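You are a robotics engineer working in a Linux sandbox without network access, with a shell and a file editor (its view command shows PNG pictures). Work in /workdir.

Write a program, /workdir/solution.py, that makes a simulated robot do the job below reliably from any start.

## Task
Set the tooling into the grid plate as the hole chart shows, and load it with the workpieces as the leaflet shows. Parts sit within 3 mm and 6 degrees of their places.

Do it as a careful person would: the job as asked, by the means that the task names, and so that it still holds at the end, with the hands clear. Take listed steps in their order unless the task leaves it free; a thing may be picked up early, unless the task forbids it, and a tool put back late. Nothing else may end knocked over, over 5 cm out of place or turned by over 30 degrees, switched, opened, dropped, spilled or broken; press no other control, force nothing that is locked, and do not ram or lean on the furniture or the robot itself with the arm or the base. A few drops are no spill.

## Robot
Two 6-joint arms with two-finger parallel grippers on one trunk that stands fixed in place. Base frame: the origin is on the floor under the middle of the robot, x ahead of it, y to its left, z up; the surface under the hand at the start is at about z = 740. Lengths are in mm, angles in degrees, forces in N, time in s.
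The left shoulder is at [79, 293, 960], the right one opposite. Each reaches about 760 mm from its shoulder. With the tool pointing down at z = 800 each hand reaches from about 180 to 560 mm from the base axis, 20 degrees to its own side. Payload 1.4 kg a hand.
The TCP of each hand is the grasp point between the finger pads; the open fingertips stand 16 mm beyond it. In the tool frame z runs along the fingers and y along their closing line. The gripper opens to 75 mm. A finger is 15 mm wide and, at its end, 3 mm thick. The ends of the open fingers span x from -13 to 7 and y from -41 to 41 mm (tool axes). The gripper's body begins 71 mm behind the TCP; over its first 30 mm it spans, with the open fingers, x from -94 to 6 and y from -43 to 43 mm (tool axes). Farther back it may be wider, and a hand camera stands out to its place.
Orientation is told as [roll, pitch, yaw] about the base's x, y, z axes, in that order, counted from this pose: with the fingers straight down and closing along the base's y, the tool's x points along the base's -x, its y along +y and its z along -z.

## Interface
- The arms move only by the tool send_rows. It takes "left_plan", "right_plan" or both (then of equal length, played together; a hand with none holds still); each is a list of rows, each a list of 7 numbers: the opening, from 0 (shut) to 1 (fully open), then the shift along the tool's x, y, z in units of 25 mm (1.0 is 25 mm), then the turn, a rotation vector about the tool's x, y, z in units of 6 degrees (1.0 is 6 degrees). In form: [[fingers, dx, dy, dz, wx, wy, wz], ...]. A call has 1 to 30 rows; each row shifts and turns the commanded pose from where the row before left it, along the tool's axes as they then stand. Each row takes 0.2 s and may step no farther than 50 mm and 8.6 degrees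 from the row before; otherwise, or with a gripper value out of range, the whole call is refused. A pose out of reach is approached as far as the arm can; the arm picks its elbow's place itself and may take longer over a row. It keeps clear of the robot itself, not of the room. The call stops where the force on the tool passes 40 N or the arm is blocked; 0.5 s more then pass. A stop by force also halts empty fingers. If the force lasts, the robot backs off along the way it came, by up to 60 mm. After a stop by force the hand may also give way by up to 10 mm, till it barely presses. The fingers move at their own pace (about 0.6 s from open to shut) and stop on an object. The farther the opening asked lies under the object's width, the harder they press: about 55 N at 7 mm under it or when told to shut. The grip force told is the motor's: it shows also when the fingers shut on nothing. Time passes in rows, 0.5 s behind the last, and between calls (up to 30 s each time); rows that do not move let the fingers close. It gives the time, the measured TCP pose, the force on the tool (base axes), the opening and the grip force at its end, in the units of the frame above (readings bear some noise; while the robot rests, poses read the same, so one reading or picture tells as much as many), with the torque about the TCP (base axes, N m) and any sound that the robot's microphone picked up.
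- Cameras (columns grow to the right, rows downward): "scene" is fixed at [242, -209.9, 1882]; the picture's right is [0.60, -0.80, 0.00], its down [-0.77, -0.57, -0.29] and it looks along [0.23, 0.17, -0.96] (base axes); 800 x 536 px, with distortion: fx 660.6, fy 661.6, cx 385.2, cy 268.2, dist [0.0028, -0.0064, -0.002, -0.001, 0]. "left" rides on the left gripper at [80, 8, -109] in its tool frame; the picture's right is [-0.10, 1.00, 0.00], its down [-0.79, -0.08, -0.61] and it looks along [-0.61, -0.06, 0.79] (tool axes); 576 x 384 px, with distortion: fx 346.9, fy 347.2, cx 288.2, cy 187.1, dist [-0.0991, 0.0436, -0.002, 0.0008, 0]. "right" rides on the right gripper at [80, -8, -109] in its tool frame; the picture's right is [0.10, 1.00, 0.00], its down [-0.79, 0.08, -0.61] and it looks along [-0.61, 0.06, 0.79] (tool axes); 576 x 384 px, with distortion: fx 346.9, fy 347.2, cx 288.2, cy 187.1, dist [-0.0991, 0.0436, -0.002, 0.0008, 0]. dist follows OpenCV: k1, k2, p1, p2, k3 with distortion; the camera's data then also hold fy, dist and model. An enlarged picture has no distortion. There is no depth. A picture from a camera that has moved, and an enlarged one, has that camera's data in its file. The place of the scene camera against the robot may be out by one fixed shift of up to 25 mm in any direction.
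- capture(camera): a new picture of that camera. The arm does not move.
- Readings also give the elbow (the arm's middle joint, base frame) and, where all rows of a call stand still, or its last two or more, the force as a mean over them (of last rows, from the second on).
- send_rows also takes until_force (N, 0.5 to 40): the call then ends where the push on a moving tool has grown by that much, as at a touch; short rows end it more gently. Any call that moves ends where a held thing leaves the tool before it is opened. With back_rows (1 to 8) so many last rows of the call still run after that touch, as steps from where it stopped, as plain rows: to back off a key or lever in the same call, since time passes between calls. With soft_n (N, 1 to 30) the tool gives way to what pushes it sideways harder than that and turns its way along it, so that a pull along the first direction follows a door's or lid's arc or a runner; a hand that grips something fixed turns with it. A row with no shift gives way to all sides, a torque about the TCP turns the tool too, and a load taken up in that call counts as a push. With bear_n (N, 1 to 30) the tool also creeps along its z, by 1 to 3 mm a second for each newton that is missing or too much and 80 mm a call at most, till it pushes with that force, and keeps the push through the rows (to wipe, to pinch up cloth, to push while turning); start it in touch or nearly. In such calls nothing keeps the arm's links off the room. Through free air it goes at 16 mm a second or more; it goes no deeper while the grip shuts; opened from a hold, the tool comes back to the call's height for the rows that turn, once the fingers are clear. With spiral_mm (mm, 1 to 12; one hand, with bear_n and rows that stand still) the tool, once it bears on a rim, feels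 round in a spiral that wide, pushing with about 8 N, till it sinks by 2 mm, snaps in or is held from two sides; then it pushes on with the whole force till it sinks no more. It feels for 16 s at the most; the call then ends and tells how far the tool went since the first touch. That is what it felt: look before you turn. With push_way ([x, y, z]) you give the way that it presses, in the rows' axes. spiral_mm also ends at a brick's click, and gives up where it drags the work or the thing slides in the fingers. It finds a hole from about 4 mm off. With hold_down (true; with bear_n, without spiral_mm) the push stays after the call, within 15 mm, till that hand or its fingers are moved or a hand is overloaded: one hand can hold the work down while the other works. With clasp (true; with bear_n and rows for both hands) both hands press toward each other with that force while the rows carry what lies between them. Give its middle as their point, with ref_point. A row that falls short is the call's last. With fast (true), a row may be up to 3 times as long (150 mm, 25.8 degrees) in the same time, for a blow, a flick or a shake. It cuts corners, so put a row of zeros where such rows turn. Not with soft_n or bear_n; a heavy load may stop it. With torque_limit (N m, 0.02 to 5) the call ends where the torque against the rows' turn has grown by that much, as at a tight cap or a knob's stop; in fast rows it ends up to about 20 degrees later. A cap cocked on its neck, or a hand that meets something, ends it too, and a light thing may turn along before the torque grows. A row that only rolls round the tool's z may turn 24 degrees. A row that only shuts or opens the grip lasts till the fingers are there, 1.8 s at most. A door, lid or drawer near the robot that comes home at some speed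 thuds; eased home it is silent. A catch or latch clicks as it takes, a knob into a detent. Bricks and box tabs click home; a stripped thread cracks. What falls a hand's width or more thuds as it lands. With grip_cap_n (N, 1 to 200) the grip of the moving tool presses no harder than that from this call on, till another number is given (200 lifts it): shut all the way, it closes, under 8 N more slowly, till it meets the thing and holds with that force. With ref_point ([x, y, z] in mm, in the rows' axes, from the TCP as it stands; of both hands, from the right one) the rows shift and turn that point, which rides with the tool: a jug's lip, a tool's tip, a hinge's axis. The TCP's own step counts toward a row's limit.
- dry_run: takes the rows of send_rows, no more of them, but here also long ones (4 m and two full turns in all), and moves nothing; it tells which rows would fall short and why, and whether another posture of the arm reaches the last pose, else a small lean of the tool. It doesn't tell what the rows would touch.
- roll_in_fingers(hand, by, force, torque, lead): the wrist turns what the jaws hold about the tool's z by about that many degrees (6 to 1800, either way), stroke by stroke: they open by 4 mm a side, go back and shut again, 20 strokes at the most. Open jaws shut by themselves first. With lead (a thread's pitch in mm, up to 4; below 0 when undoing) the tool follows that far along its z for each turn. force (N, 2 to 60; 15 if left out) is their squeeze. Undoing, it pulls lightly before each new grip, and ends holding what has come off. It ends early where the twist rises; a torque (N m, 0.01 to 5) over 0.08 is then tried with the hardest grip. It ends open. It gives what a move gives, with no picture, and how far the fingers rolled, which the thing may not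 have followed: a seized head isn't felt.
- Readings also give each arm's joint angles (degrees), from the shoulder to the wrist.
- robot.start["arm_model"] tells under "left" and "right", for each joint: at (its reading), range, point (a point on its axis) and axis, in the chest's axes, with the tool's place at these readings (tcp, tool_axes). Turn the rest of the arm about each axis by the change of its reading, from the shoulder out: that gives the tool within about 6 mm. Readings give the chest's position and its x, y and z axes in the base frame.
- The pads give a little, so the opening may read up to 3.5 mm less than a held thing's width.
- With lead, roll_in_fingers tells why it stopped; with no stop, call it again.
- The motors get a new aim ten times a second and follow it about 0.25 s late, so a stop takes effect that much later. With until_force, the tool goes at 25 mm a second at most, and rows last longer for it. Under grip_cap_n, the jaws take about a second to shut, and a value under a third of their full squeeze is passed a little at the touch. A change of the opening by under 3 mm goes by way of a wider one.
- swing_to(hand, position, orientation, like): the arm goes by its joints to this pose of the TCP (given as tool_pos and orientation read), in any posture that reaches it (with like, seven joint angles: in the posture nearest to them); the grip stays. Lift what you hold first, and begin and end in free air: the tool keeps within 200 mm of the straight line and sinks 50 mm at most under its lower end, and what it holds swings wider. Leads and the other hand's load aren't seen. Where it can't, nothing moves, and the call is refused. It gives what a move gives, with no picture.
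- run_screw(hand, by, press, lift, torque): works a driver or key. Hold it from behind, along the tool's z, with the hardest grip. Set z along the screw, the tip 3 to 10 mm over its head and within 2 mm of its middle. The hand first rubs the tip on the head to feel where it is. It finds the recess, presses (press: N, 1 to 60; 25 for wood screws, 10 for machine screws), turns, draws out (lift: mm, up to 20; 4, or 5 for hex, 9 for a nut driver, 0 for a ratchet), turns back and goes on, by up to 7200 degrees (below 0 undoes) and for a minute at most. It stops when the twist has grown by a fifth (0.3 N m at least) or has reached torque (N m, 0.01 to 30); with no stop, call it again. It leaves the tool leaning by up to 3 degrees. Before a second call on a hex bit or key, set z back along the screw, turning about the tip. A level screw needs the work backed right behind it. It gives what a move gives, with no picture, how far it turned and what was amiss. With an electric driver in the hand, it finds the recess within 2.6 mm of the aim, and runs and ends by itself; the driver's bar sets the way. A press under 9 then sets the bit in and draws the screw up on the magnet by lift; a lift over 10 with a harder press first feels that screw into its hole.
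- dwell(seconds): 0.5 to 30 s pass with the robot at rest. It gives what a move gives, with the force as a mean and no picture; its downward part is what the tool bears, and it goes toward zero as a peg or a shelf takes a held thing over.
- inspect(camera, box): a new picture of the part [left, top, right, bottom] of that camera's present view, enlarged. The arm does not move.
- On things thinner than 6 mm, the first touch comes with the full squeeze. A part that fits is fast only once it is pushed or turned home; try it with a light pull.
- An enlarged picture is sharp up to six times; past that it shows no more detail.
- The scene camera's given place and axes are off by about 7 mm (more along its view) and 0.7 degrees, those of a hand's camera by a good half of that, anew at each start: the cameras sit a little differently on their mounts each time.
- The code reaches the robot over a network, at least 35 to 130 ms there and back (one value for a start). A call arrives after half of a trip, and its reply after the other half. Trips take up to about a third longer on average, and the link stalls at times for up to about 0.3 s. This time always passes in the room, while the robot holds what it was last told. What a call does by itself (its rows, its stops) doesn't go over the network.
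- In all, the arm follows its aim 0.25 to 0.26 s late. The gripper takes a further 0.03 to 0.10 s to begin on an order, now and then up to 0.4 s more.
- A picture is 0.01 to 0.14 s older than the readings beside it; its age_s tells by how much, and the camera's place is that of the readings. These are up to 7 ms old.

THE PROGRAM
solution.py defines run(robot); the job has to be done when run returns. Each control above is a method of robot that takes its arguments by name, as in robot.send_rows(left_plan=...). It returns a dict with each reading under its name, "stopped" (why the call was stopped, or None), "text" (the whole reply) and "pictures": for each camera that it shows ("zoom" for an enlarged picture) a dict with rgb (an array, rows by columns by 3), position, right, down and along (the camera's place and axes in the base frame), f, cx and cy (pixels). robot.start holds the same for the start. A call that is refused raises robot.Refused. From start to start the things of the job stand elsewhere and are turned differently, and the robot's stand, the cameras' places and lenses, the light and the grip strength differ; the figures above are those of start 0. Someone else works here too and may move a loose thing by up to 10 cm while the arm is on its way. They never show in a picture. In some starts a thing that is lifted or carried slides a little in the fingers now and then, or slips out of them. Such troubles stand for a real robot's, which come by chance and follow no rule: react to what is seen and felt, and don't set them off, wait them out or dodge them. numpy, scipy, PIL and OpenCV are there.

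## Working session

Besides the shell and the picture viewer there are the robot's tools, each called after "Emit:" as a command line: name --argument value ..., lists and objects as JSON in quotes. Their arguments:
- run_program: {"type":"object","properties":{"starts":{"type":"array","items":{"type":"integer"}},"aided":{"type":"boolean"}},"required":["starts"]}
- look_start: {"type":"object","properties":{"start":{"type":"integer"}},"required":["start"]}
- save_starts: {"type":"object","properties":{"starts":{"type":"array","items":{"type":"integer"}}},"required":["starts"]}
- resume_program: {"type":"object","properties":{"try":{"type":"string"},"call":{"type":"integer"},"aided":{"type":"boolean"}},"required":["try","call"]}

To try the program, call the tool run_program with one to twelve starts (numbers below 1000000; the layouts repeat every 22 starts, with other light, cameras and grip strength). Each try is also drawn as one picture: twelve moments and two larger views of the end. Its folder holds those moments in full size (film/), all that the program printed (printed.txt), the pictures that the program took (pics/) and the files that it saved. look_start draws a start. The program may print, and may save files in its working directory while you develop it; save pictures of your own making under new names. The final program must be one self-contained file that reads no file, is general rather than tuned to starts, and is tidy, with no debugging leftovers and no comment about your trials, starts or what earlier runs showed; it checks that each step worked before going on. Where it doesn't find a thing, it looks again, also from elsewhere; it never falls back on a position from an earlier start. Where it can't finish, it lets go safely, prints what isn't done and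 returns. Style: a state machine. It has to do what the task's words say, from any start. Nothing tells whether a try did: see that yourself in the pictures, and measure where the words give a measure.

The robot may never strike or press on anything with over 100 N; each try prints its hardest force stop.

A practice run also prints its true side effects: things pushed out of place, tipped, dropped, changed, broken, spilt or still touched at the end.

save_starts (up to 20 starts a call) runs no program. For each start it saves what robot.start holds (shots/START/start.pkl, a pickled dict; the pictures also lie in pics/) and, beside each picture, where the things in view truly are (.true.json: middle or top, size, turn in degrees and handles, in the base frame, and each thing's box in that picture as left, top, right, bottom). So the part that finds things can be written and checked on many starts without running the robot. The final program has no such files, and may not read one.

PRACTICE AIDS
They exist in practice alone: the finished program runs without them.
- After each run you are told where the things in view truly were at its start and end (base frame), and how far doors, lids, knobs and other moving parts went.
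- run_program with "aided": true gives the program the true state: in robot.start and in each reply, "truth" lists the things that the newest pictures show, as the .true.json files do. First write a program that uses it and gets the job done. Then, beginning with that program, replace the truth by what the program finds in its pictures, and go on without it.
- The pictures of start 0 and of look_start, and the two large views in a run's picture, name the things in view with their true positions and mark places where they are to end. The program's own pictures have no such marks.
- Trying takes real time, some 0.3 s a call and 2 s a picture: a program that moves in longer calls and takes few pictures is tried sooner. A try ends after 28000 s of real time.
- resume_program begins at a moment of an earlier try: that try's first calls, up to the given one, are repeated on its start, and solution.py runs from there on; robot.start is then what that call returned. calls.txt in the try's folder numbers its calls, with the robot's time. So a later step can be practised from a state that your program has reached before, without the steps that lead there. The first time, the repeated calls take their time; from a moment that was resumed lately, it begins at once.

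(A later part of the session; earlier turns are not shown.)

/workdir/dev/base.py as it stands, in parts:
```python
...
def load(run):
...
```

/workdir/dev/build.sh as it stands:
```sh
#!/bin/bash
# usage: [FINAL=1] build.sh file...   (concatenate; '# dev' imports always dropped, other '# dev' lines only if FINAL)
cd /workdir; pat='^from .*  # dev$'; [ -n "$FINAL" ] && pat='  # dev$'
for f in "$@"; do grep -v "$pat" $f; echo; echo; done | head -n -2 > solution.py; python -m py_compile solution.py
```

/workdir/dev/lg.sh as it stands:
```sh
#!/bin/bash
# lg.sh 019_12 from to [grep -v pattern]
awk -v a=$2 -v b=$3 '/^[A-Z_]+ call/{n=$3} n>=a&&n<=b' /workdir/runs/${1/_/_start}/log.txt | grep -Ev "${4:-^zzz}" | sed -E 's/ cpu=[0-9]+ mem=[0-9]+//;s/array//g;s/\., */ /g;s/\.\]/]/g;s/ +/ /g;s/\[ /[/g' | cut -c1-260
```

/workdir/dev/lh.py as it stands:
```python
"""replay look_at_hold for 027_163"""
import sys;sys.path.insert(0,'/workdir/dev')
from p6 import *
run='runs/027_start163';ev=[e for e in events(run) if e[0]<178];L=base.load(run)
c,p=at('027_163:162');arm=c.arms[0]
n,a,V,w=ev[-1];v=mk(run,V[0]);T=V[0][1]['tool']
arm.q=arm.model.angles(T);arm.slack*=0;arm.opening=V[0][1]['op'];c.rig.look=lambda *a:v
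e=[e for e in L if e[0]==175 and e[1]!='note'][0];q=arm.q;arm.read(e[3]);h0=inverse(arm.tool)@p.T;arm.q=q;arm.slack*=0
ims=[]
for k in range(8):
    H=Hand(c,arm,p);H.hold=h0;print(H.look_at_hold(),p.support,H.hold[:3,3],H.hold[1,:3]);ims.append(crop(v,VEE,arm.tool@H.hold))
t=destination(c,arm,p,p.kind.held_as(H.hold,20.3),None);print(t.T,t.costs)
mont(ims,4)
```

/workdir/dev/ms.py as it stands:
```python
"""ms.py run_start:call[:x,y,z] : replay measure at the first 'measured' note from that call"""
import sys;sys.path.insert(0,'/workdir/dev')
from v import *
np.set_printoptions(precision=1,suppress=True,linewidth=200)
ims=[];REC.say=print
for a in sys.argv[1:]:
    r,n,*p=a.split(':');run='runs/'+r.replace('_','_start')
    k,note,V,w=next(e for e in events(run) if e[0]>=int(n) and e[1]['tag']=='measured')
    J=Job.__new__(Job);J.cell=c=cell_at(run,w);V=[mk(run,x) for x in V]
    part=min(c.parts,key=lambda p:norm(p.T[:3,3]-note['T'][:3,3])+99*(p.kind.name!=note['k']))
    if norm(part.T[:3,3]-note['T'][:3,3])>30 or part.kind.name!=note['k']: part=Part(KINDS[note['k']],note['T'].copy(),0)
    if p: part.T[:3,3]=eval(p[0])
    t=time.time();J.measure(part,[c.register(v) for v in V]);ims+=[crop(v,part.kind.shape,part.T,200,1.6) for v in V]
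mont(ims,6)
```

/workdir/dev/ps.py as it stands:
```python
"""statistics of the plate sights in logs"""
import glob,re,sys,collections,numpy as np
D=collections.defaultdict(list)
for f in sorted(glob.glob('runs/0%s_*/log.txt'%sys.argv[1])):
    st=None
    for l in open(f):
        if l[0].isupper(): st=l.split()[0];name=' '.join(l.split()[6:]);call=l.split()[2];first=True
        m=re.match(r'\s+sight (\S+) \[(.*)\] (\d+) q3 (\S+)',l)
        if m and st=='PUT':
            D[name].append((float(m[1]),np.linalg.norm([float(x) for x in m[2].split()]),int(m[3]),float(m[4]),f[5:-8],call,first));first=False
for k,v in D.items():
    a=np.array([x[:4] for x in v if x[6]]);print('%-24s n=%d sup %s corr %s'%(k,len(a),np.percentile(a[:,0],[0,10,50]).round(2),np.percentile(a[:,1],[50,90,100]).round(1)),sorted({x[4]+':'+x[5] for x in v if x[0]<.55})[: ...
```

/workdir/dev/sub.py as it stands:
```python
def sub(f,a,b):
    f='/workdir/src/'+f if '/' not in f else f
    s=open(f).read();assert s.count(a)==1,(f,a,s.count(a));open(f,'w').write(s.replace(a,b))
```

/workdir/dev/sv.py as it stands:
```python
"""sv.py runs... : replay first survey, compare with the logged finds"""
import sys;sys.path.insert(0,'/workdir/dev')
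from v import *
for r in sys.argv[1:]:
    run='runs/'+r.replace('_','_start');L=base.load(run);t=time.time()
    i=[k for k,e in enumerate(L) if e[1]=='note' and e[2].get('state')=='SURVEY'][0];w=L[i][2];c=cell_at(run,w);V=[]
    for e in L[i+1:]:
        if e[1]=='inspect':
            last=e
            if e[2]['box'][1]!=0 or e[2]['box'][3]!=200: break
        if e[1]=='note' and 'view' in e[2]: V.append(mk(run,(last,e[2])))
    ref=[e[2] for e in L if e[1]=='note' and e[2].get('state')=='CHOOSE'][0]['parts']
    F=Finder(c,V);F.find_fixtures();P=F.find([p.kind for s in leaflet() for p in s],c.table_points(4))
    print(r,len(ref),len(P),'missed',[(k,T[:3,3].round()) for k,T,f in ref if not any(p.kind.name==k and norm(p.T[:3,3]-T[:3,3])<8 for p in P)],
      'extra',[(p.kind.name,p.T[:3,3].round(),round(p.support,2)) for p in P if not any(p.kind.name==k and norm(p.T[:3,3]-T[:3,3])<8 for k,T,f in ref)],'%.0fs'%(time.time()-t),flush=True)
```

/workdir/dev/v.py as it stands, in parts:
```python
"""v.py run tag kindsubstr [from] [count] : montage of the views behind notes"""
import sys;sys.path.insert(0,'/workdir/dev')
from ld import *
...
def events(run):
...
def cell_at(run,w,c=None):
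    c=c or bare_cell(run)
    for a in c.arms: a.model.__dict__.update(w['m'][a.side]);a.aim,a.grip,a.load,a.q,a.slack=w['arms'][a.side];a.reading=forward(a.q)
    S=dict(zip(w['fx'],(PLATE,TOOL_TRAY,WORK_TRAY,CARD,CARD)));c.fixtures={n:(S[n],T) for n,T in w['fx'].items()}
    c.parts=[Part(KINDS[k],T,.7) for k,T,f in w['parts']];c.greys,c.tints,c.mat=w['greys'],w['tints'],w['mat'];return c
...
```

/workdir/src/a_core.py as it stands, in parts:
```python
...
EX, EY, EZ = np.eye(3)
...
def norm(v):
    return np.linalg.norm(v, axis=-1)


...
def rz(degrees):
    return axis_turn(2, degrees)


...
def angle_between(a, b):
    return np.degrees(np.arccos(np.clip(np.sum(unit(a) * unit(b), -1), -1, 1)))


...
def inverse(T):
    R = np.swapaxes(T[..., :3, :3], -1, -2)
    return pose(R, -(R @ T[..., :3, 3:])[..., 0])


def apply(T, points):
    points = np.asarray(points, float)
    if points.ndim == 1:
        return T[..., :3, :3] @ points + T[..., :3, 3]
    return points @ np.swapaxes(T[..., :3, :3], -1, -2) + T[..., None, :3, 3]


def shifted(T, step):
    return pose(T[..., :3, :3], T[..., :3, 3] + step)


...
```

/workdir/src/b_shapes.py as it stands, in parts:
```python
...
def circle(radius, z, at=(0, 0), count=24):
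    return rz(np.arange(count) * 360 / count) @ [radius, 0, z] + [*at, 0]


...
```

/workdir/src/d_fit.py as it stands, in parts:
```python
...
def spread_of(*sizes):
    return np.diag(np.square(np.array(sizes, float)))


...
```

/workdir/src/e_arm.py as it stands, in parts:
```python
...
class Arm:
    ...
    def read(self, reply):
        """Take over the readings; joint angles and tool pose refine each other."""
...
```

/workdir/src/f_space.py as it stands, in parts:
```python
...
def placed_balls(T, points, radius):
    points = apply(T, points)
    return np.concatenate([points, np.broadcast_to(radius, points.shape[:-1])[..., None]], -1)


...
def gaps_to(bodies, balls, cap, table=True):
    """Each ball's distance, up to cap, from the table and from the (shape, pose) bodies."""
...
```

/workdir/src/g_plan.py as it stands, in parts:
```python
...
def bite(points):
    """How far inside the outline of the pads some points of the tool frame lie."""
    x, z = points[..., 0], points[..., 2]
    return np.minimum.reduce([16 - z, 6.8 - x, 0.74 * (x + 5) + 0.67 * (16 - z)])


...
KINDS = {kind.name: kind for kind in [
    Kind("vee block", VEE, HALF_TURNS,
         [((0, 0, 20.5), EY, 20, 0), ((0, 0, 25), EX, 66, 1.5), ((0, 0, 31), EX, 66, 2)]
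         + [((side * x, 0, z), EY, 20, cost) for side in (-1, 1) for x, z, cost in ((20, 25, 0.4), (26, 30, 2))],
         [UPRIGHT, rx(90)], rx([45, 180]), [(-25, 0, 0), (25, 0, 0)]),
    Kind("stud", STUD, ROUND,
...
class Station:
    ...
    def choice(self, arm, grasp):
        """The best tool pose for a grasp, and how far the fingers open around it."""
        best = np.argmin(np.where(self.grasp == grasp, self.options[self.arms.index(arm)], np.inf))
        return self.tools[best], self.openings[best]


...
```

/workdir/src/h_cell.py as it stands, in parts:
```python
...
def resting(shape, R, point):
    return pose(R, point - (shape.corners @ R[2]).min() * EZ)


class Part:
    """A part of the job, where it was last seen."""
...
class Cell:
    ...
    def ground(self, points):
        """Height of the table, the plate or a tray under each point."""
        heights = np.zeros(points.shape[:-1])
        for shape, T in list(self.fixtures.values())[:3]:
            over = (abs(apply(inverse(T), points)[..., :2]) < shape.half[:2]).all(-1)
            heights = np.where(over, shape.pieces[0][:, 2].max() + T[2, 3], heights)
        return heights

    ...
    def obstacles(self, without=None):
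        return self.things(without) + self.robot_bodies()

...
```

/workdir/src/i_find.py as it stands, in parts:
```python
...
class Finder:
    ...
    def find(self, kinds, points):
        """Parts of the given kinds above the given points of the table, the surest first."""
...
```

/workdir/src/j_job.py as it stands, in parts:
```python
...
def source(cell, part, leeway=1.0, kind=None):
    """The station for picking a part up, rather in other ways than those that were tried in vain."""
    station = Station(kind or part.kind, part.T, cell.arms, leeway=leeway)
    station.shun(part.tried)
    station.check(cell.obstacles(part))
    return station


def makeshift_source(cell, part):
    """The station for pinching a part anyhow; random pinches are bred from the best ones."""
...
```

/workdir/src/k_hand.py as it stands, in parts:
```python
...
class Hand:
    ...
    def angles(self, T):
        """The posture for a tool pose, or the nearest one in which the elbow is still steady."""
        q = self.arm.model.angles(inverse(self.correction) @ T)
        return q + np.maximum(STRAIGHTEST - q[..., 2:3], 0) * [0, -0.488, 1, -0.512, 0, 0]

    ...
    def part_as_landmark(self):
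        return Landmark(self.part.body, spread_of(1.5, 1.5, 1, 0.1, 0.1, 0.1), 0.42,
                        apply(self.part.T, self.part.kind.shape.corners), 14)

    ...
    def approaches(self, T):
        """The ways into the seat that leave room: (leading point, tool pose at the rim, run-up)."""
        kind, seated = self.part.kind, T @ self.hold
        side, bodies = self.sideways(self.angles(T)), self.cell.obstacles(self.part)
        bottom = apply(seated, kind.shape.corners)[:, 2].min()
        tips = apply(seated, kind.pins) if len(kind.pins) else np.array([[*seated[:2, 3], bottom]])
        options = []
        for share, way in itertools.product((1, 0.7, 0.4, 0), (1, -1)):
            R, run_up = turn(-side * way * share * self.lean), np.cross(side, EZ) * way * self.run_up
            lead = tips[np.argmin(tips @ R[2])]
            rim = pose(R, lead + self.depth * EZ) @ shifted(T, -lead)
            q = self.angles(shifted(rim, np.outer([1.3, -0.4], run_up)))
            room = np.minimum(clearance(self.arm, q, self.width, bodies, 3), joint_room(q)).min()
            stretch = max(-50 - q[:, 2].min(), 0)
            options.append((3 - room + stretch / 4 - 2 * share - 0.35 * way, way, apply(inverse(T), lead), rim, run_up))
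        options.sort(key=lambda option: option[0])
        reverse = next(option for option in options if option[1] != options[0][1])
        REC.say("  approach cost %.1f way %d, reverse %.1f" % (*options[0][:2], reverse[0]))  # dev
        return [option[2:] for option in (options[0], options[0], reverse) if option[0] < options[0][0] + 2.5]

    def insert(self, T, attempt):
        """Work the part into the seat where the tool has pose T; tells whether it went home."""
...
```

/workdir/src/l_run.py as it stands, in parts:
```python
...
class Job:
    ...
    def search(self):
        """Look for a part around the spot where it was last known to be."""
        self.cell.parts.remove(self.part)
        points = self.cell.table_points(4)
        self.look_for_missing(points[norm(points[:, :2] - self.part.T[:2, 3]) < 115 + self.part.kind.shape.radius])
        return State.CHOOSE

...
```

```bash
cd /workdir && for a in "029_215 200 222" "029_218 158 178" "029_218 580 602" "029_222 218 240" "029_228 198 225" "029_237 158 180"; do echo == $a; dev/lg.sh $a "settle|align|^EXAM|^PLAN|^PICK|^CARRY|sight" | cut -c1-130; done
```

```text
== 029_215 200 222
CHOOSE call 200 t=268 shaft at A6-D6
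 measure vee block 0.83/0.19 [121.51 470.08 18.99] [0.08 0.41 0.81] tilt 0 2
 plan 3.7 [('left', ([50 100 30]), ([7 69 -32 -83 -1 -6]), ([-32 69 -36 -75 25 20]))] [3.71]
 glide [-1.56 -0.47 -1.28] [0.05 0.17 0.08] [-0.1 -0.5 0.7]
 opening 19.8 of 20
STOP ['pick', 'lift', 'glide', 'play'] stopped in row 10 (left hand): the held thing left the tool; the commanded pose is now the 
RECOVER call 213 t=296 vee block at A5-A7
 glide [-1.79 0.37 -6.78] [-0.08 0.62 -0.01] [2.8 1.1 -2.2]
SEARCH call 218 t=302 vee block at A5-A7
 found vee block [121. 472. 19] 0.78
== 029_218 158 178
CHOOSE call 158 t=198 
 measure shaft 0.70/0.71 [131.36 -117.35 12.28] [-3.72 0.76 2.61] tilt 90 2
 plan 16.0 [('left', ([-270 -175 12]), ([-18 67 -33 -64 9 105]), ([-59 50 -8 -43 -2 -11])), ('left', ([50 62 45]), ([-58 39 14 -59
 glide [-0.55 -2.53 1.38] [0.2 0.04 -0.29] [-6.7 2.1 2.1]
 narrowed
 glide [1.32 -2. 2.59] [-0.02 -0.4 -0.16] [-1.9 0.2 -0.4]
 glide [-0.17 -0.44 1.24] [0.1 -0.02 -0.02] [-1.8 0.2 0.3]
 opening 15.1 of 16
STOP ['pick', 'lift', 'glide', 'play'] stopped in row 10 (left hand): the held thing left the tool; the commanded pose is now the 
RECOVER call 172 t=253 shaft at A6-D6
 glide [0.93 3.59 -2.93] [0.08 -0.02 0.27] [7.3 -2.4 -0.4]
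SEARCH call 177 t=259 shaft at A6-D6
 found shaft [157. -115. 12] 0.68
== 029_218 580 602
CHOOSE call 580 t=965 knob nest at F2-J2
 measure shaft 0.70/0.69 [-262.21 -77.59 11.11] [-0.72 -0.43 -1. ] tilt 90 2
 plan 0.9 [('left', ([50 62 45]), ([-48 32 28 -60 -1 -23]), ([-13 53 -18 -50 3 -80]))] [0.87]
 glide [-0.08 -0.36 0.57] [-0.16 -0.12 0.06] [-0.7 0.1 1.4]
 opening 23.1 of 24
STOP ['pick', 'lift', 'glide', 'play'] stopped in row 10 (left hand): the held thing left the tool; the commanded pose is now the 
RECOVER call 592 t=987 shaft at A6-D6
 glide [-1.47 -0.14 -1.92] [0.36 0.32 -0.09] [0.1 -0.5 0. ]
SEARCH call 597 t=993 shaft at A6-D6
 found shaft [-266. -79. 10] 0.69
== 029_222 218 240
CHOOSE call 218 t=336 vee block at A5-A7
 measure vee block 0.81/0.17 [-55.7 479.92 19.27] [-0.75 2.59 1.94] tilt 0 2
 plan 8.1 [('left', ([-280 305 18]), ([-1 45 3 -48 -0 83]), ([-55 29 30 -60 -1 -34])), ('right', ([50 25 30]), ([59 37 18 -73 14 2
 glide [-0.28 0.75 -0.82] [-0. 0.09 -0.04] [-2.4 0.9 1.5]
 opening 19.7 of 20
 glide [4.66 -1.04 9.29] [-0.31 -1.76 -0.13] [4.3 -0.3 -1.5]
 hold 0.36 (first 0.18) [-0.9 -6.3 3.72 4.46 -1.69 0.37] opening 20.9
 target [-280. 305. 19] False 4.8
STOP ['carry', 'travel', 'go', 'move', 'play'] stopped in row 1 (left hand): the held thing left the tool; the commanded pose is n
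== 029_228 198 225
CHOOSE call 198 t=294 stud at A3
 measure shaft 0.72/0.72 [126.44 -60. 11.65] [-1.97 0.06 2.25] tilt 90 2
 plan 24.6 [('right', ([-205 -295 12]), ([5 76 -50 -56 -8 -92]), ([-23 38 14 -62 1 -3])), ('right', ([50 62 45]), ([-23 27 36 -82 
 glide [1.04 0.08 4.08] [0.05 -0.29 -0.1 ] [-3.8 0.7 1.3]
 narrowed
 glide [8. -0.33 6.23] [0.3 -2.3 -0.1] [-2. -0.3 -0.1]
 glide [4.73 -0.67 5.28] [0.12 -1.34 -0.16] [-6.7 1.1 1.3]
 glide [4.33 -0.65 4.83] [0.13 -1.32 -0.15] [5.9 0.2 -0.5]
 glide [3.41 -0.45 4.87] [0.11 -0.92 -0.05] [4.4 -0.4 0.8]
 glide [3.16 -0.45 4.41] [0.11 -0.88 -0.05] [3. 1.4 0.3]
 opening 0.0 of 16
 glide [-0.65 0.23 -3.03] [-0. 0.22 0.01] [6. 0.3 -0.7]
 measure shaft 0.30/0.30 [124.46 -58.32 18.7 ] [-1.97 1.68 6.58] tilt 72 2
== 029_237 158 180
CHOOSE call 158 t=189 
 measure shaft 0.73/0.74 [170.9 -182.83 11.62] [-0.41 0.43 1.01] tilt 90 2
 plan 31.7 [('right', 'anyhow 0 0 0', ([8 77 -41 -82 9 91]), None)] [inf inf 34.71 31.69]
 glide [1.13 -0.4 6.6 ] [0.1 -0.12 0.05] [-7.5 -0.8 4.7]
 narrowed
 glide [2.02 -0.7 5.46] [-0.02 -0.53 -0.1 ] [-3.6 -1.4 3.2]
 glide [2.08 -0.09 4.83] [-0.02 -0.64 -0.06] [-6.9 -0.8 3. ]
 glide [1.82 -0.09 4.39] [-0.02 -0.64 -0.06] [-1.7 -0.1 2.4]
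 opening 15.1 of 16
 glide [-4.62 0.24 1.3 ] [0.42 0.75 -0.45] [7.7 0.3 -5. ]
 hold 0.74 (first 0.70) [0.98 -0.27 4.12 -0.35 3.02 0.81] opening 15.1
 target [-305. -115. 12] False 0.1
STOP ['carry', 'travel', 'go', 'move', 'play'] stopped in row 9 (right hand): the held thing left the tool; the commanded pose is 
RECOVER call 176 t=245 shaft at A6-D6
 glide [-0.1 -0.83 -2.86] [-0.02 0.32 -0.1 ] [4. 0.3 -0.7]
```

```bash
cd /workdir && cat > /tmp/t.py <<'E'
import sys;sys.path.insert(0,'/workdir/dev')
from v import *
import re
R=[]
for run in sorted(glob.glob('runs/02[5-9]_*')):
    prev=None;txt=open(run+'/log.txt').read()
    for n,note,V,w in events(run):
        if note['tag']=='held' and prev!='held' and note['k']=='shaft':
            x=V[-1][1];H=inverse(x['tool'])@note['T'];s=np.arange(-60,61.);b=bite(apply(H,np.outer(s,EZ)))
            i=txt.find('CARRY call %d '%(n-1));m=re.search(r'hold .*\[(.*)\]',txt[i:]);g=re.findall(r'glide \[(.*?)\]',txt[:i])[-2]
            R.append((round(abs(np.degrees(np.arcsin(x['tool'][2,1])))),round(b.max(),1),round(x['op']),float(m[1].split()[2]),float(g.split()[2]),run[5:].replace('start','')+':%d'%n))
        prev=note['tag']
R.sort()
for r in R: print(*r,end=' | ')
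E
python /tmp/t.py; python dev/v.py 029_237:sight:shaft:165:5 029_237:held:shaft:160:1  029_228:sight:shaft:205:6
```

```text
0 2.2 23 -0.26 1.32 026_146:457 | 0 3.4 23 2.07 0.31 025_135:666 | 0 4.7 23 1.69 0.67 026_150:467 | 0 4.9 23 1.08 1.34 028_184:712 | 0 6.0 23 1.09 0.86 027_162:584 | 0 6.3 23 -0.14 1.0 026_145:516 | 0 6.3 23 1.84 2.9 029_251:518 | 0 6.5 23 0.28 0.54 029_218:643 | 0 6.6 23 0.74 0.37 028_184:663 | 0 6.6 23 2.1 2.1 026_147:471 | 0 6.7 23 1.04 -1.01 029_237:558 | 0 6.8 23 0.21 0.29 027_152:447 | 0 6.9 23 0.12 0.3 027_164:468 | 0 7.0 23 0.16 2.17 026_159:511 | 0 7.0 23 0.42 -0.09 029_228:603 | 0 7.1 23 1.35 1.79 027_151:469 | 0 7.1 23 2.49 1.25 029_225:540 | 0 7.7 23 1.92 1.48 029_210:525 | 0 7.8 23 -0.17 -0.79 025_118:611 | 0 7.8 23 -0.14 1.47 029_229:566 | 0 7.8 23 -0.01 -0.45 026_158:508 | 0 7.8 23 2.22 0.66 026_144:521 | 0 7.9 23 0.61 0.43 028_155:496 | 0 8.0 23 0.55 0.59 027_161:505 | 0 8.0 23 0.55 0.83 025_139:511 | 0 8.0 23 1.12 0.98 028_157:473 | 0 8.0 24 -0.38 -0.8 028_160:496 | 0 8.1 23 0.91 1.41 027_149:1168 | 0 8.2 23 -0.45 1.01 025_141:480 | 0 8.3 24 -0.02 -1.14 026_143:457 | 0 8.7 23 -2.2 0.16 028_171:551 | 0 8.8 23 -2.08 -0.62 025_142:453 | 1 6.4 23 0.62 0.35 027_153:495 | 1 6.6 23 2.97 1.91 027_148:512 | 1 6.7 23 2.09 2.15 028_193:587 | 1 7.6 23 -0.65 2.32 029_215:581 | 1 7.6 23 -0.15 1.82 028_207:580 | 1 7.6 23 1.11 0.52 027_163:720 | 1 7.6 24 0.21 -0.58 025_138:541 | 1 8.0 23 1.87 0.44 025_133:555 | 15 3.4 23 1.08 1.74 026_156:458 | 15 4.5 23 -0.76 2.44 029_222:703 | 30 0.2 23 3.24 2.77 025_139:170 | 30 0.6 23 2.07 4.37 027_161:179 | 30 0.7 23 1.46 3.38 026_147:169 | 30 1.3 15 3.44 2.5 025_140:1194 | 30 3.8 15 0.85 1.28 029_218:227 | 30 4.3 15 -0.32 2.2 028_184:218 | 31 -0.3 23 4.07 4.21 026_150:443 | 31 0.7 23 3.0 4.0 025_132:565 |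 31 2.1 23 2.0 2.02 028_154:481 | 31 3.5 15 1.0 3.46 027_162:223 | 31 4.5 15 -0.79 3.02 026_158:178 | 31 4.8 15 -0.88 1.73 027_152:166 | 43 0.9 15 1.91 3.79 028_171:215 | 44 -0.1 15 2.61 4.59 025_118:219 | 44 1.7 15 1.32 2.62 029_237:225 | 46 -1.0 15 4.89 3.26 029_228:581 | 47 3.4 15 -0.18 3.12 029_215:187 | 48 0.0 15 4.08 3.68 028_193:195 | 48 0.3 18 4.14 5.18 027_149:279 | 48 1.7 15 1.09 5.07 027_149:349 | 49 -1.4 15 4.12 4.39 029_237:175 | 60 -3.0 14 9.16 3.25 028_171:175 | 
```

View /tmp/m.png

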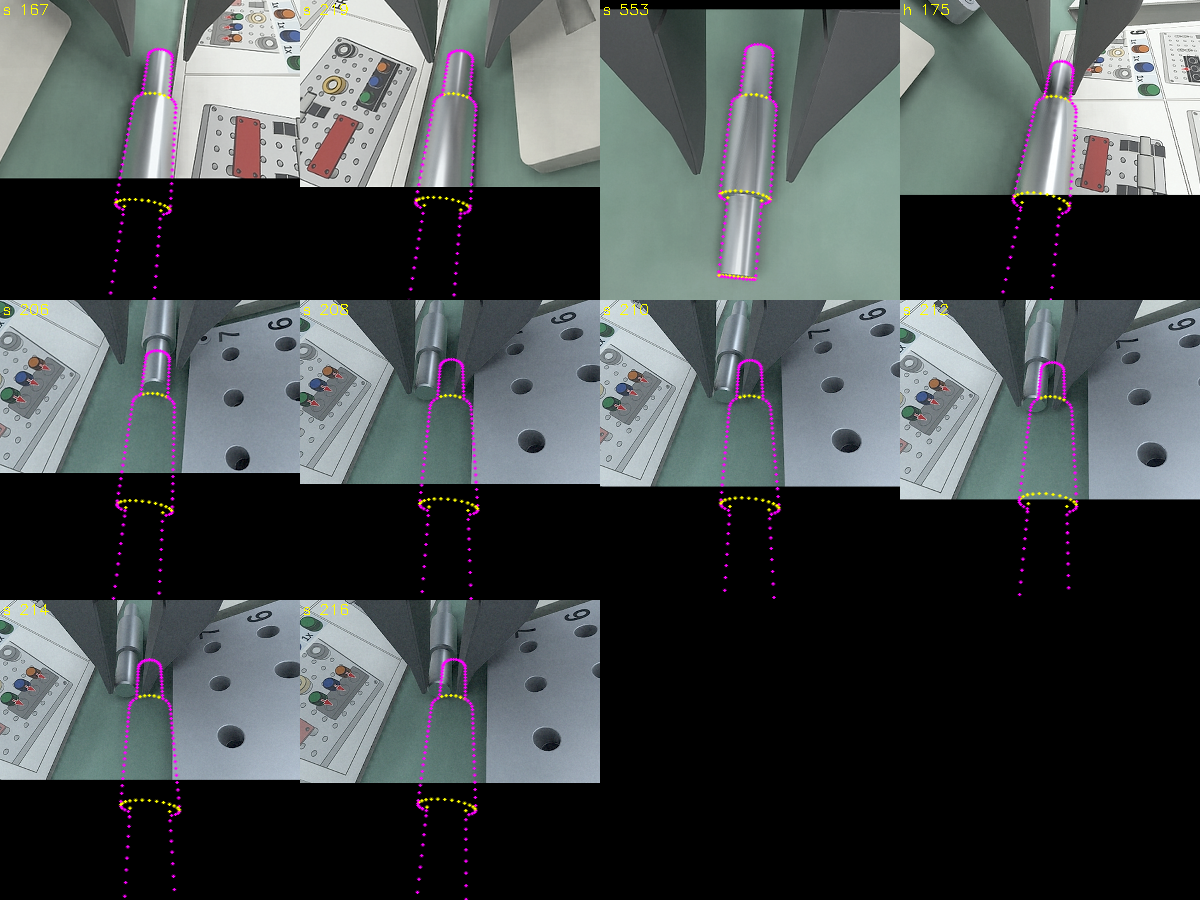

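```bash
cd /workdir && dev/lg.sh 029_228 198 210 | grep -E "sight|align" | head -4; head -qn1 dev/ms.py dev/ps.py dev/ks.py dev/p2.py dev/p3.py dev/p4.py dev/se.py dev/sv.py dev/lh.py; cat dev/p2.py; for f in runs/02[5-9]_*/log.txt; do awk '/^[A-Z]/{p=/^PICK/;first=1} p&&/sight/&&first{print $2;first=0}' $f; done | sort -n | head -50 | tr '\n' ' '
```

```text
 sight 0.43 [4.77 -1.45 2.03] 12 q3 -39
 align -0.99
 sight 0.37 [10.98 -3.31 6.25] 12 q3 -48
 sight 0.37 [6.46 -2.43 3.76] 12 q3 -48
"""ms.py run_start:call[:x,y,z] : replay measure at the first 'measured' note from that call"""
"""statistics of the plate sights in logs"""
"""replay knob plate sights with plate / nest landmarks"""
"""offline Job planning with teleporting parts"""
"""p3.py st x y [askew]: why grasps fail"""
"""p4.py st,x,y ... draw best makeshift pinch"""
"""se.py run_start:call : replay the search/survey that begins at that call"""
"""sv.py runs... : replay first survey, compare with the logged finds"""
"""replay look_at_hold for 027_163"""
"""offline Job planning with teleporting parts"""
import sys,glob,time,pickle;sys.path.insert(0,'/workdir/dev')
from v import *
lim=float(sys.argv[1])
for st in sys.argv[2:]:
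    run=glob.glob('runs/01[5-7]_start'+st)[0];c=cell_of(run);fx,P=pickle.load(open('dev/found/found%s.pkl'%st,'rb'))
    c.fixtures={n:(c.fixtures[n][0],T) for n,T in fx.items()};c.mat=slab(680,1240,0,0,at=(-40,0))
    J=Job(c.rig.robot);J.cell=c;want=[p.kind for p in J.places];t=time.time();out=[];summ=''
    for n,T in P:
        if KINDS[n] in want and not c.behind_card(T[:3,3]):
            want.remove(KINDS[n]);k=KINDS[n]
            if T[2,2]<-.5: T=T@pose(rx(180))
            b=apply(T,k.shape.corners)[:,2].min();c.parts.append(Part(k,shifted(T,-EZ*b*(b<3)),.7))
    J.measure=lambda *a:None;c.close_views=lambda *a:None;s=State.CHOOSE
    while s not in(State.FINAL_CHECK,):
        if s is State.SURVEY: s=State.CHOOSE;summ+='?'
        elif s is State.PICK:
            a,g,s0,s1=J.leg;p=J.part;ask=s0.kind is not p.kind;c0=s0.costs[c.arms.index(a),g];g1=g
            if s1 is None: print('  anyhow',p.kind.name,p.T[:3,3].round(),p.T[:3,2].round(1),c0,ask,a.model.angles(s0.choice(a,g)[0]).round())
            if s1 is None: a.q=a.model.angles(s0.choice(a,g)[0]);s1=destination(c,a,p,p.kind.held_as(inverse(s0.kind.grasps[g]),s0.kind.widths[g]),None);g1=0
            q=[a.model.angles(x.choice(a,h)[0]) for x,h in((s0,g),(s1,g1))]
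            summ+=' '+'!'*bool(p.urgent)+a.side[0]+'*'*int(ask)+'L'*(s0.leeway>1)+'%d'%c0+('' if J.place.holds(s1.T) else '>h' if s1.seat else '>m')
            if min(q[0][2],q[1][2])<lim or ask or p.urgent: out+=['   %s %s tilt %d cost %.1f q %s q3 %d gcost %.1f op %.0f -> %s'%(p.kind.name,p.T[:3,3].round(),angle_between(p.T[:3,2],EZ),c0,q[0].round(),q[1][2],s0.kind.costs[g],s0.kind.widths[g],s1.T[:3,3].round())]
            p.T,p.urgent=s1.T,None;s=State.EXAMINE
        else:
            s0=s;s=getattr(J,s.name.lower())()
            if s0 is State.PLAN and s is State.CHOOSE and J.part.failures: summ+=' X';out+=['   FAIL %s %s'%(J.part.kind.name,J.part.T[:3,3].round())];J.part.T=J.place.T;J.place.fill(J.part)
    print(st,'L%d %3.0fs'%(int(st)%22,time.time()-t),summ);print(*out,sep='\n',end='\n'*bool(out),flush=True)
0.00 0.00 0.08 0.10 0.10 0.12 0.16 0.18 0.24 0.26 0.29 0.32 0.37 0.37 0.41 0.43 0.47 0.49 0.50 0.50 0.51 0.52 0.52 0.52 0.52 0.52 0.52 0.54 0.54 0.54 0.55 0.56 0.57 0.57 0.58 0.58 0.58 0.58 0.59 0.60 0.60 0.60 0.60 0.61 0.61 0.61 0.62 0.62 0.62 0.62 
```

```bash
cd /workdir && for a in "029_225 385 430" "029_229 420 480" "029_237 580 640" "029_215 610 650"; do echo == $a; dev/lg.sh $a "settle|align|^EXAM|^PLAN|^PICK|^CARRY|sight|hold|glide" | cut -c1-200; done
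```

```text
== 029_225 385 430
 target [50. -100. 29] True 0.9
PUT call 388 t=607 mandrel at J6
 approach cost -1.8 way 1, reverse -1.6
 INSERT mandrel 0 rise 5.4 [23. 52. -0. -104. 17. 10] False
PUT call 412 t=636 mandrel at J6
 approach cost -1.8 way 1, reverse -1.6
RECOVER call 422 t=654 mandrel at J6
 target [50. -100. 29] True 0.9
PUT call 428 t=660 mandrel at J6
 approach cost -1.8 way 1, reverse -1.6
 INSERT mandrel 4 rise -1.6 [23. 52. 1. -103. 17. 11] True
== 029_229 420 480
PUT call 422 t=733 mandrel at F5
 approach cost -0.3 way 1, reverse -0.2
 INSERT mandrel 0 rise 8.7 [-38. 76. -47. -83. 7. 8] False
PUT call 435 t=752 mandrel at F5
 approach cost -0.2 way -1, reverse -0.0
RECOVER call 448 t=767 mandrel at F5
 target [25. -25. 29] True 4.1
PUT call 454 t=773 mandrel at F5
 approach cost -0.3 way 1, reverse -0.2
RECOVER call 468 t=792 mandrel at F5
 target [-205. 105. 15] False 0.6
PUT call 474 t=802 mandrel at F5
== 029_237 580 640
 target [-38. 62. 40] True 7.7
PUT call 597 t=1016 nameplate at A2-D3
 approach cost -2.3 way 1, reverse -1.6
 INSERT nameplate 0 rise 3.5 [17. 69. -43. -40. 50. 62] False
PUT call 610 t=1039 nameplate at A2-D3
 approach cost -2.1 way 1, reverse -1.6
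 INSERT nameplate 1 rise 4.0 [17. 68. -41. -42. 49. 61] False
PUT call 631 t=1065 nameplate at A2-D3
 approach cost -2.0 way 1, reverse -1.6
 INSERT nameplate 2 rise 5.7 [17. 72. -49. -36. 51. 63] False
== 029_215 610 650
 target [-38. 62. 40] True 8.9
PUT call 617 t=1044 nameplate at A2-D3
 approach cost -2.2 way 1, reverse -1.6
 INSERT nameplate 0 rise 5.6 [17. 70. -45. -38. 50. 61] False
PUT call 626 t=1060 nameplate at A2-D3
 approach cost -1.9 way 1, reverse -1.6
 INSERT nameplate 1 rise 0.7 [17. 69. -42. -42. 50. 60] True
VERIFY call 642 t=1084 nameplate at A2-D3
 shown nameplate at A2-D3 0.79 [2.09 -0.05 3.49 4.94 -0.25 -2.11]
 measure nameplate 0.82/0.82 [-34.91 62.1 42.77] [2.59 -0.4 3.27] tilt 5 2
 plan 4.7 [('left', ([-38 62 40]), ([-24 69 -41 -51 -45 -60]), ([-23 65 -28 -66 -49 -55]))] [4.7]
 opening 38.8 of 40
```

```bash
cd /workdir && dev/lg.sh 029_225 388 422 | cut -c1-330; dev/lg.sh 029_229 422 468 | cut -c1-330; grep -h STOP runs/029_start22[59]/log.txt | cut -c1-500
```

```text
PUT call 388 t=607 mandrel at J6
 hold 0.76 (first 0.75) [0.05 -0.02 -0.06 0.25 0.12 0.19] opening 28.3
 approach cost -1.8 way 1, reverse -1.6
 settle [-0.02 -0.71 -0.63] load 0.6 -0.0
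 sight 0.78 [0.85 -1.34 -0.64] 1 q3 9
 align 1.15
 sight 0.79 [-0.02 -2.24 -0.52] 1 q3 9
 align 1.72
 sight 0.80 [-0.94 -2.51 -0.27] 1 q3 9
 align 0.74
 sight 0.80 [-0.97 -2.54 -0.35] 1 q3 9
 align 0.62
 sight 0.80 [-0.69 -2.2 -0.44] 1 q3 9
 align -1.15
 sight 0.79 [-1.07 -1.76 -0.33] 1 q3 9
 align -1.10
 glide [-1.54 0.99 -0.37] [-0.16 0.08 0.05] [-2.2 -0.8 2.3]
 glide [0.73 0.96 -1.67] [0.09 -0.49 0.06] [3.9 2.1 2.7]
 glide [1.02 1.12 1.47] [0.36 -0.79 -0.15] [-2.7 -1.1 3.1]
 glide [4.63 1.46 7.92] [0.52 -0.71 -0.25] [0.1 0.6 6.2]
 glide [4.83 1.76 6.82] [1.14 -1.36 -0.26] [1.4 1.5 9.2]
 hold 0.73 (first 0.72) [-0.08 0. 0.07 -0.27 0.01 -0.35] opening 28.3
 glide [4.36 1.7 5.54] [1.31 -0.69 -0.33] [-0.5 0.2 12.8]
 hold 0.73 (first 0.71) [0.02 -0.01 -0.07 0.12 0.08 0.05] opening 28.3
 INSERT mandrel 0 rise 5.4 [23. 52. -0. -104. 17. 10] False
 glide [2.55 0.63 4.99] [0.44 -0.28 -0.24] [1.3 -0.6 -2.7]
PUT call 412 t=636 mandrel at J6
 hold 0.71 (first 0.69) [-0.06 0.02 0.11 -0.57 0.04 -0.45] opening 28.3
 approach cost -1.8 way 1, reverse -1.6
 settle [-1.04 0.12 -2.11] load 0.6 -0.3
 sight 0.78 [-1.23 -1.36 -0.14] 1 q3 8
 align 0.10
 glide [-1.18 -0.21 -0.24] [0.1 0.1 0.05] [-1.4 -1.2 3.4]
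 glide [2.48 -0.31 -1.39] [0.45 -0.74 0.03] [2.6 1. 1.9]
 glide [-0.1 -0.67 1.6 ] [0.3 -0.51 -0.17] [-2. -0.9 4.3]
 glide [5.22 -0.41 8.29] [0.78 -1. -0.37] [0.3 0.2 6.4]
 glide [4.84 -0.87 6.72] [1.29 -1.52 -0.48] [0.6 2.3 10.5]
 hold 0.74 (first 0.74) [0.01 0.01 -0.02 -0.09 0.12 -0.15] opening 28.3
STOP ['put', 'insert', 'glide', 'play'] stopped in row 8 (right hand): the arm was blocked; the commanded pose is now the measured one [23. 51. 0. -106. 18. 10]
RECOVER call 422 t=654 mandrel at J6
 glide [3.83 -0.93 6.16] [0.47 -0.54 -0.31] [4.1 3.4 -1.4]
PUT call 422 t=733 mandrel at F5
 hold 0.74 (first 0.72) [-0.13 -0.01 0.24 -0.61 -0.01 -0.33] opening 18.5
 approach cost -0.3 way 1, reverse -0.2
 settle [-0.86 0.05 -0.81] load 0.6 -0.0
 sight 0.80 [-2.97 0.93 -0.94] 1 q3 -48
 align 0.60
 sight 0.78 [-3.12 1.07 -1.3 ] 1 q3 -49
 align 0.59
 sight 0.80 [-2.82 1.58 -1.21] 1 q3 -49
 align -0.03
 glide [0.68 0.48 -0.78] [-0.02 -0.14 0.13] [-5.6 4. 2.2]
 glide [1.09 0.55 -2.02] [-0.21 -0.45 0.11] [2.1 -1.3 2.6]
 glide [0.15 -1.04 2.16] [0.24 -0.32 -0.25] [2.7 -0.7 3.1]
 glide [8.46 -2.24 8.67] [-0.67 -1.74 -0.39] [-2.6 1.6 6.4]
 INSERT mandrel 0 rise 8.7 [-38. 76. -47. -83. 7. 8] False
 glide [-2.46 -0.33 1.3 ] [0.01 0.03 -0.05] [-3.5 2.3 -2. ]
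PUT call 435 t=752 mandrel at F5
 hold 0.75 (first 0.74) [0.12 -0.03 -0.21 -0.13 0.06 -0.41] opening 18.5
 approach cost -0.2 way -1, reverse -0.0
 settle [25.94 -18.78 2.09] load 0.6 +0.5
 sight 0.77 [-3.48 4.64 -1.04] 1 q3 -58
 align -1.76
 sight 0.80 [-3.57 4.63 -1.7 ] 1 q3 -57
 align -1.53
 sight 0.80 [-4.35 4.19 -1.41] 1 q3 -58
 align 0.80
 sight 0.81 [-3.11 3.46 -1.41] 1 q3 -55
 align 0.30
 glide [-31.46 -0.26 0.06] [-0.32 -0.54 -0.18] [-2.3 1.2 2.3]
 glide [-36.68 -0.32 0.39] [-0.59 -0.91 -0.18] [4.3 -3.7 2.7]
 glide [-6.59 -0.89 1.77] [0.74 0.85 -0.47] [4.1 -2.4 3.2]
STOP ['put', 'insert', 'glide', 'play'] stopped in row 4 (left hand): the force on the tool passed its limit at 40 N (the readings are from after the stop); the commanded pose is now the measured one [-37. 75. -45. -82. 7. 7]
RECOVER call 448 t=767 mandrel at F5
 glide [1.51 -0.12 2.69] [-0.07 -0.48 -0.19] [3.1 -2.8 -1.5]
CARRY call 451 t=771 mandrel at F5
 hold 0.74 (first 0.72) [-0.06 -0.06 -0.07 1.15 0.14 0.48] opening 18.5
 target [25. -25. 29] True 4.1
PUT call 454 t=773 mandrel at F5
 hold 0.72 (first 0.71) [-0.02 0. 0.02 -0.13 -0.1 -0.16] opening 18.5
 approach cost -0.3 way 1, reverse -0.2
 settle [-0.48 1.62 -0.12] load 0.6 -0.2
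 sight 0.73 [-1.84 1.73 -1.37] 1 q3 -48
 align 0.73
 sight 0.79 [-1.91 1.81 -1.28] 1 q3 -48
 align 0.66
 sight 0.79 [-1.88 1.8 -1.26] 1 q3 -48
 align 0.61
 sight 0.79 [-2.15 1.83 -1.22] 1 q3 -48
 align 0.16
 glide [-2.63 -1.39 -0.36] [0.25 0.55 0.12] [-0.6 0.1 1.7]
 glide [1.03 -1.28 -1.6 ] [-0.36 -0.35 0.08] [4.4 -3.4 2.6]
 glide [-0.79 -1.95 1.7 ] [-0.03 -0.26 -0.14] [2.2 -0.9 4.6]
 glide [5.41 -2.75 8.22] [-0.81 -1.51 -0.29] [-1.1 2.2 6. ]
STOP ['put', 'insert', 'glide', 'play'] stopped in row 8 (left hand): the arm was blocked; the commanded pose is now the measured one [-38. 75. -45. -86. 8. 7]
RECOVER call 468 t=792 mandrel at F5
 glide [2.51 -1.59 7.53] [-0.56 -0.5 -0.39] [-2. 2.1 -1.5]
STOP ['put', 'insert', 'glide', 'play'] stopped in row 8 (right hand): the arm was blocked; the commanded pose is now the measured one [  23.   51.    0. -106.   18.   10.]
STOP ['put', 'insert', 'glide', 'play'] stopped in row 4 (left hand): the force on the tool passed its limit at 40 N (the readings are from after the stop); the commanded pose is now the measured one [-37.  75. -45. -82.   7.   7.]
STOP ['put', 'insert', 'glide', 'play'] stopped in row 8 (left hand): the arm was blocked; the commanded pose is now the measured one [-38.  75. -45. -86.   8.   7.]
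```

```bash
cd /workdir && cat > dev/sc.py <<'E'
"""scatter of start positions in all layouts"""
import sys;sys.path.insert(0,'/workdir/dev')
from v import *
im=np.full((520,1500,3),255,np.uint8);rows=[]
col={'vee':(0,0,0),'stud':(255,0,0),'mandrel':(0,0,255),'nest':(120,120,0),'shaft':(0,160,160),'ring':(200,0,200),'knob':(0,170,0),'nameplate':(255,150,0)}
seen=set()
for run in sorted(glob.glob('runs/02[0-9]_*')):
    L=int(run.split('start')[1])%22
    if L in seen or run[5:8] in('022','023'): continue
    w=[e[2] for e in base.load(run) if e[1]=='note' and e[2].get('tag')=='world' and e[2]['state']=='CHOOSE'][:1]
    if not w or len(w[0]['parts'])!=16: continue
    seen.add(L);c=cell_at(run,w[0]);B=inverse(c.trunk)
    for p in c.parts:
        b=apply(B,p.T[:3,3]);k=[n for n in col if n in p.kind.name][0]
        d=min(norm((p.T[:3,3]-a.model.base[:3,3])[:2]) for a in c.arms)
        rows.append((L,k,b,p.T[:3,3],d,c.ground(p.T[:3,3]),angle_between(p.T[:3,2],EZ),run))
        cv2.circle(im,(int(750-b[1]),int(770-b[0])),5,col[k],-1 if rows[-1][5]==0 else 1)
pickle.dump(rows,open('dev/rows.pkl','wb'))
cv2.imwrite('/tmp/m.png',im[...,::-1]);print(sorted(seen))
for k in col:
    R=[r for r in rows if r[1]==k];print(k,len(R),'mat',sum(r[5]==0 for r in R),'far',sorted(int(r[4]) for r in R)[-8:],'lying',sum(60<r[6]<120 for r in R))
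E
python dev/sc.py
```

```text
[0, 1, 2, 3, 4, 5, 6, 7, 8, 9, 10, 11, 12, 13, 14, 15, 16, 17, 18, 19, 20, 21]
vee 44 mat 43 far [613, 615, 621, 624, 653, 657, 667, 738] lying 3
stud 88 mat 88 far [643, 652, 658, 658, 682, 689, 697, 727] lying 7
mandrel 44 mat 44 far [630, 634, 635, 643, 644, 666, 668, 704] lying 0
nest 22 mat 16 far [433, 445, 456, 469, 498, 521, 522, 525] lying 0
shaft 22 mat 17 far [596, 619, 625, 641, 643, 649, 654, 707] lying 22
ring 44 mat 37 far [583, 592, 594, 599, 610, 619, 628, 665] lying 0
knob 66 mat 53 far [584, 595, 603, 617, 625, 632, 654, 666] lying 5
nameplate 22 mat 0 far [496, 513, 515, 520, 542, 548, 564, 564] lying 0
```

View /tmp/m.png

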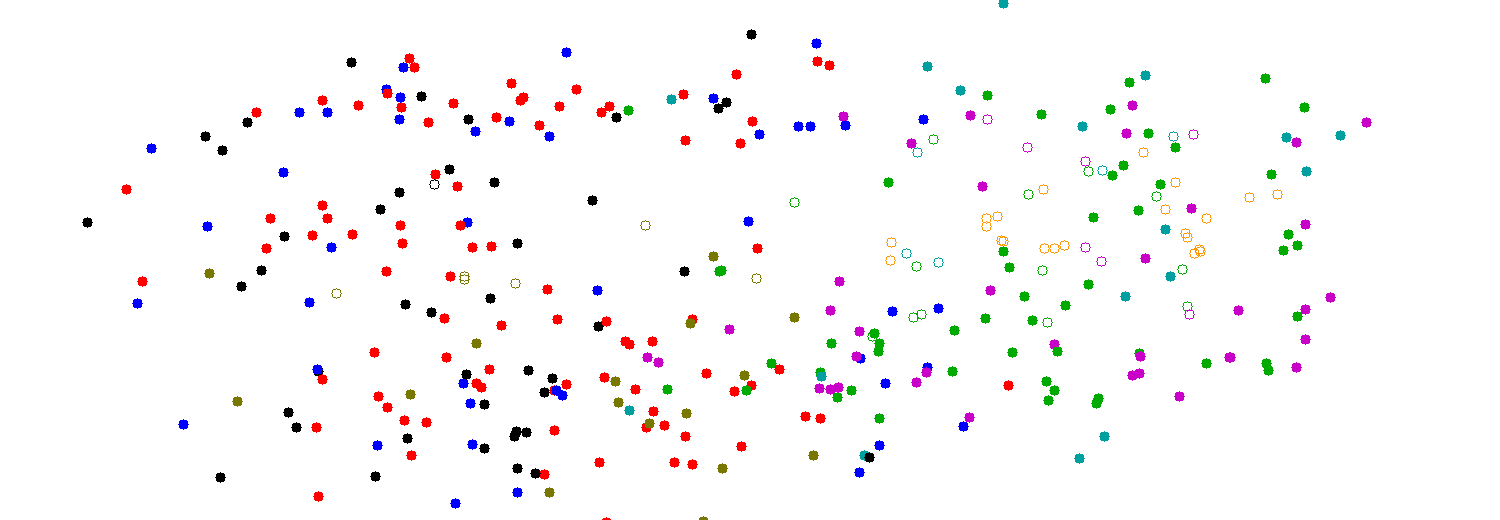

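```bash
cd /workdir && cat > dev/boot.py <<'E'
"""boot.py seed n : planner feasibility on resampled placements"""
import sys;sys.path.insert(0,'/workdir/dev')
from v import *
np.set_printoptions(precision=0,suppress=True)
rows=pickle.load(open('dev/rows.pkl','rb'));cells={}
def cell(run):
    if run not in cells: cells[run]=cell_at(run,[e[2] for e in base.load(run) if e[1]=='note' and e[2].get('tag')=='world' and e[2]['state']=='CHOOSE'][0])
    return cells[run]
def sample(seed):
  rng=np.random.default_rng(seed)
  while True:
    r=rows[rng.integers(len(rows))]
    if r[1]=='nameplate': continue
    c=cell(r[7]);c.parts=[]
    name='knob nest' if r[1]=='nest' else rng.choice(['vee block','stud','stud','mandrel'] if r[1] in('vee','stud','mandrel') else ['shaft','black ring','black ring']+['green knob']*3)
    k=KINDS[name];lying=name in('vee block','stud','green knob') and rng.random()<.1
    R=rz(rng.uniform(0,360))@(k.rests[1] if lying else k.rests[0]);pt=r[3]+rng.normal(0,12,3);pt[2]=c.ground(pt)
    T=resting(k.shape,R,pt);P=apply(T,k.shape.edges[:,:3])
    if gaps_to(c.obstacles(),placed_balls(shifted(T,6*EZ),k.shape.edges[:,:3],0),9).min()<5.5 or (c.ground(P)!=pt[2]).any(): continue
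    c.parts=[Part(k,T,.7)];return c,c.parts[0],r[0],lying
if __name__=='__main__':
  for s in range(int(sys.argv[1]),int(sys.argv[2])):
    c,p,L,lying=sample(s);a=source(c,p).costs.min()
    if a>10:
        b=source(c,p,3.5).costs.min();m=makeshift_source(c,p).costs.min(initial=np.inf)
        print(s,'L%d'%L,p.kind.name,'lying'*lying,p.T[:3,3],apply(inverse(c.trunk),p.T[:3,3])[:2],'d=%d'%min(norm((p.T[:3,3]-x.model.base[:3,3])[:2]) for x in c.arms),'%.1f %.1f %.1f'%(a,b,m),flush=True)
E
export OMP_NUM_THREADS=1 OPENBLAS_NUM_THREADS=1; (timeout 560 python dev/boot.py 0 750 > /tmp/b1 &  timeout 560 python dev/boot.py 750 1500 > /tmp/b2; wait); cat /tmp/b1 /tmp/b2
```

```text
227 L17 black ring  [ 164. -165.    7.] [ 759. -236.] d=702 inf inf 13.8
274 L17 green knob  [ 169. -188.   10.] [ 765. -259.] d=706 inf inf 21.3
382 L9 vee block  [149. 136.  18.] [736.  12.] d=735 inf 26.3 12.6
455 L17 green knob  [ 161. -193.   10.] [ 756. -264.] d=697 22.3 22.3 13.7
534 L9 vee block  [149. 136.  18.] [736.  11.] d=736 inf inf 30.4
537 L9 stud  [147. 123.  16.] [733.  -1.] d=737 inf inf 50.3
705 L8 stud lying [128. 131.   7.] [699.  13.] d=700 inf inf 55.4
710 L17 black ring  [ 157. -194.    7.] [ 753. -266.] d=693 18.3 18.3 11.1
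735 L9 black ring  [ 159. -401.    7.] [ 712. -525.] d=689 inf inf 11.3
760 L14 vee block  [150. -67.  18.] [727. -48.] d=712 inf inf 14.7
1087 L15 stud lying [135.  26.   7.] [710. -85.] d=685 inf inf 22.4
1398 L9 vee block lying [ 91. 470.  10.] [699. 349.] d=640 21.8 21.8 3.3
1404 L8 vee block lying [145. 448.  10.] [708. 331.] d=648 16.8 16.8 3.0
1457 L9 stud  [144. 124.  16.] [731.  -0.] d=735 inf inf 43.1
```

```bash
cd /workdir && python - <<'E'
import sys;sys.path.insert(0,'dev')
from sub import sub
sub('src/k_hand.py','q = self.angles(shifted(rim, np.outer([1.3, -0.4], run_up)))','q = self.arm.model.angles(shifted(rim, np.outer([1.3, -0.4], run_up)))')
sub('src/k_hand.py','stretch = max(-50 - q[:, 2].min(), 0)','stretch = max(-49 - q[:, 2].min(), 0)')
sub('src/k_hand.py','spread_of(1.5, 1.5, 1, 0.1, 0.1, 0.1), 0.42,','spread_of(1.5, 1.5, 1, 0.1, 0.1, 0.1), 0.42 if self.part.failures else 0.48,')
E
dev/build.sh src/*.py dev/rec.py && cp -r src bak/src030
```

```text
(no output)
```

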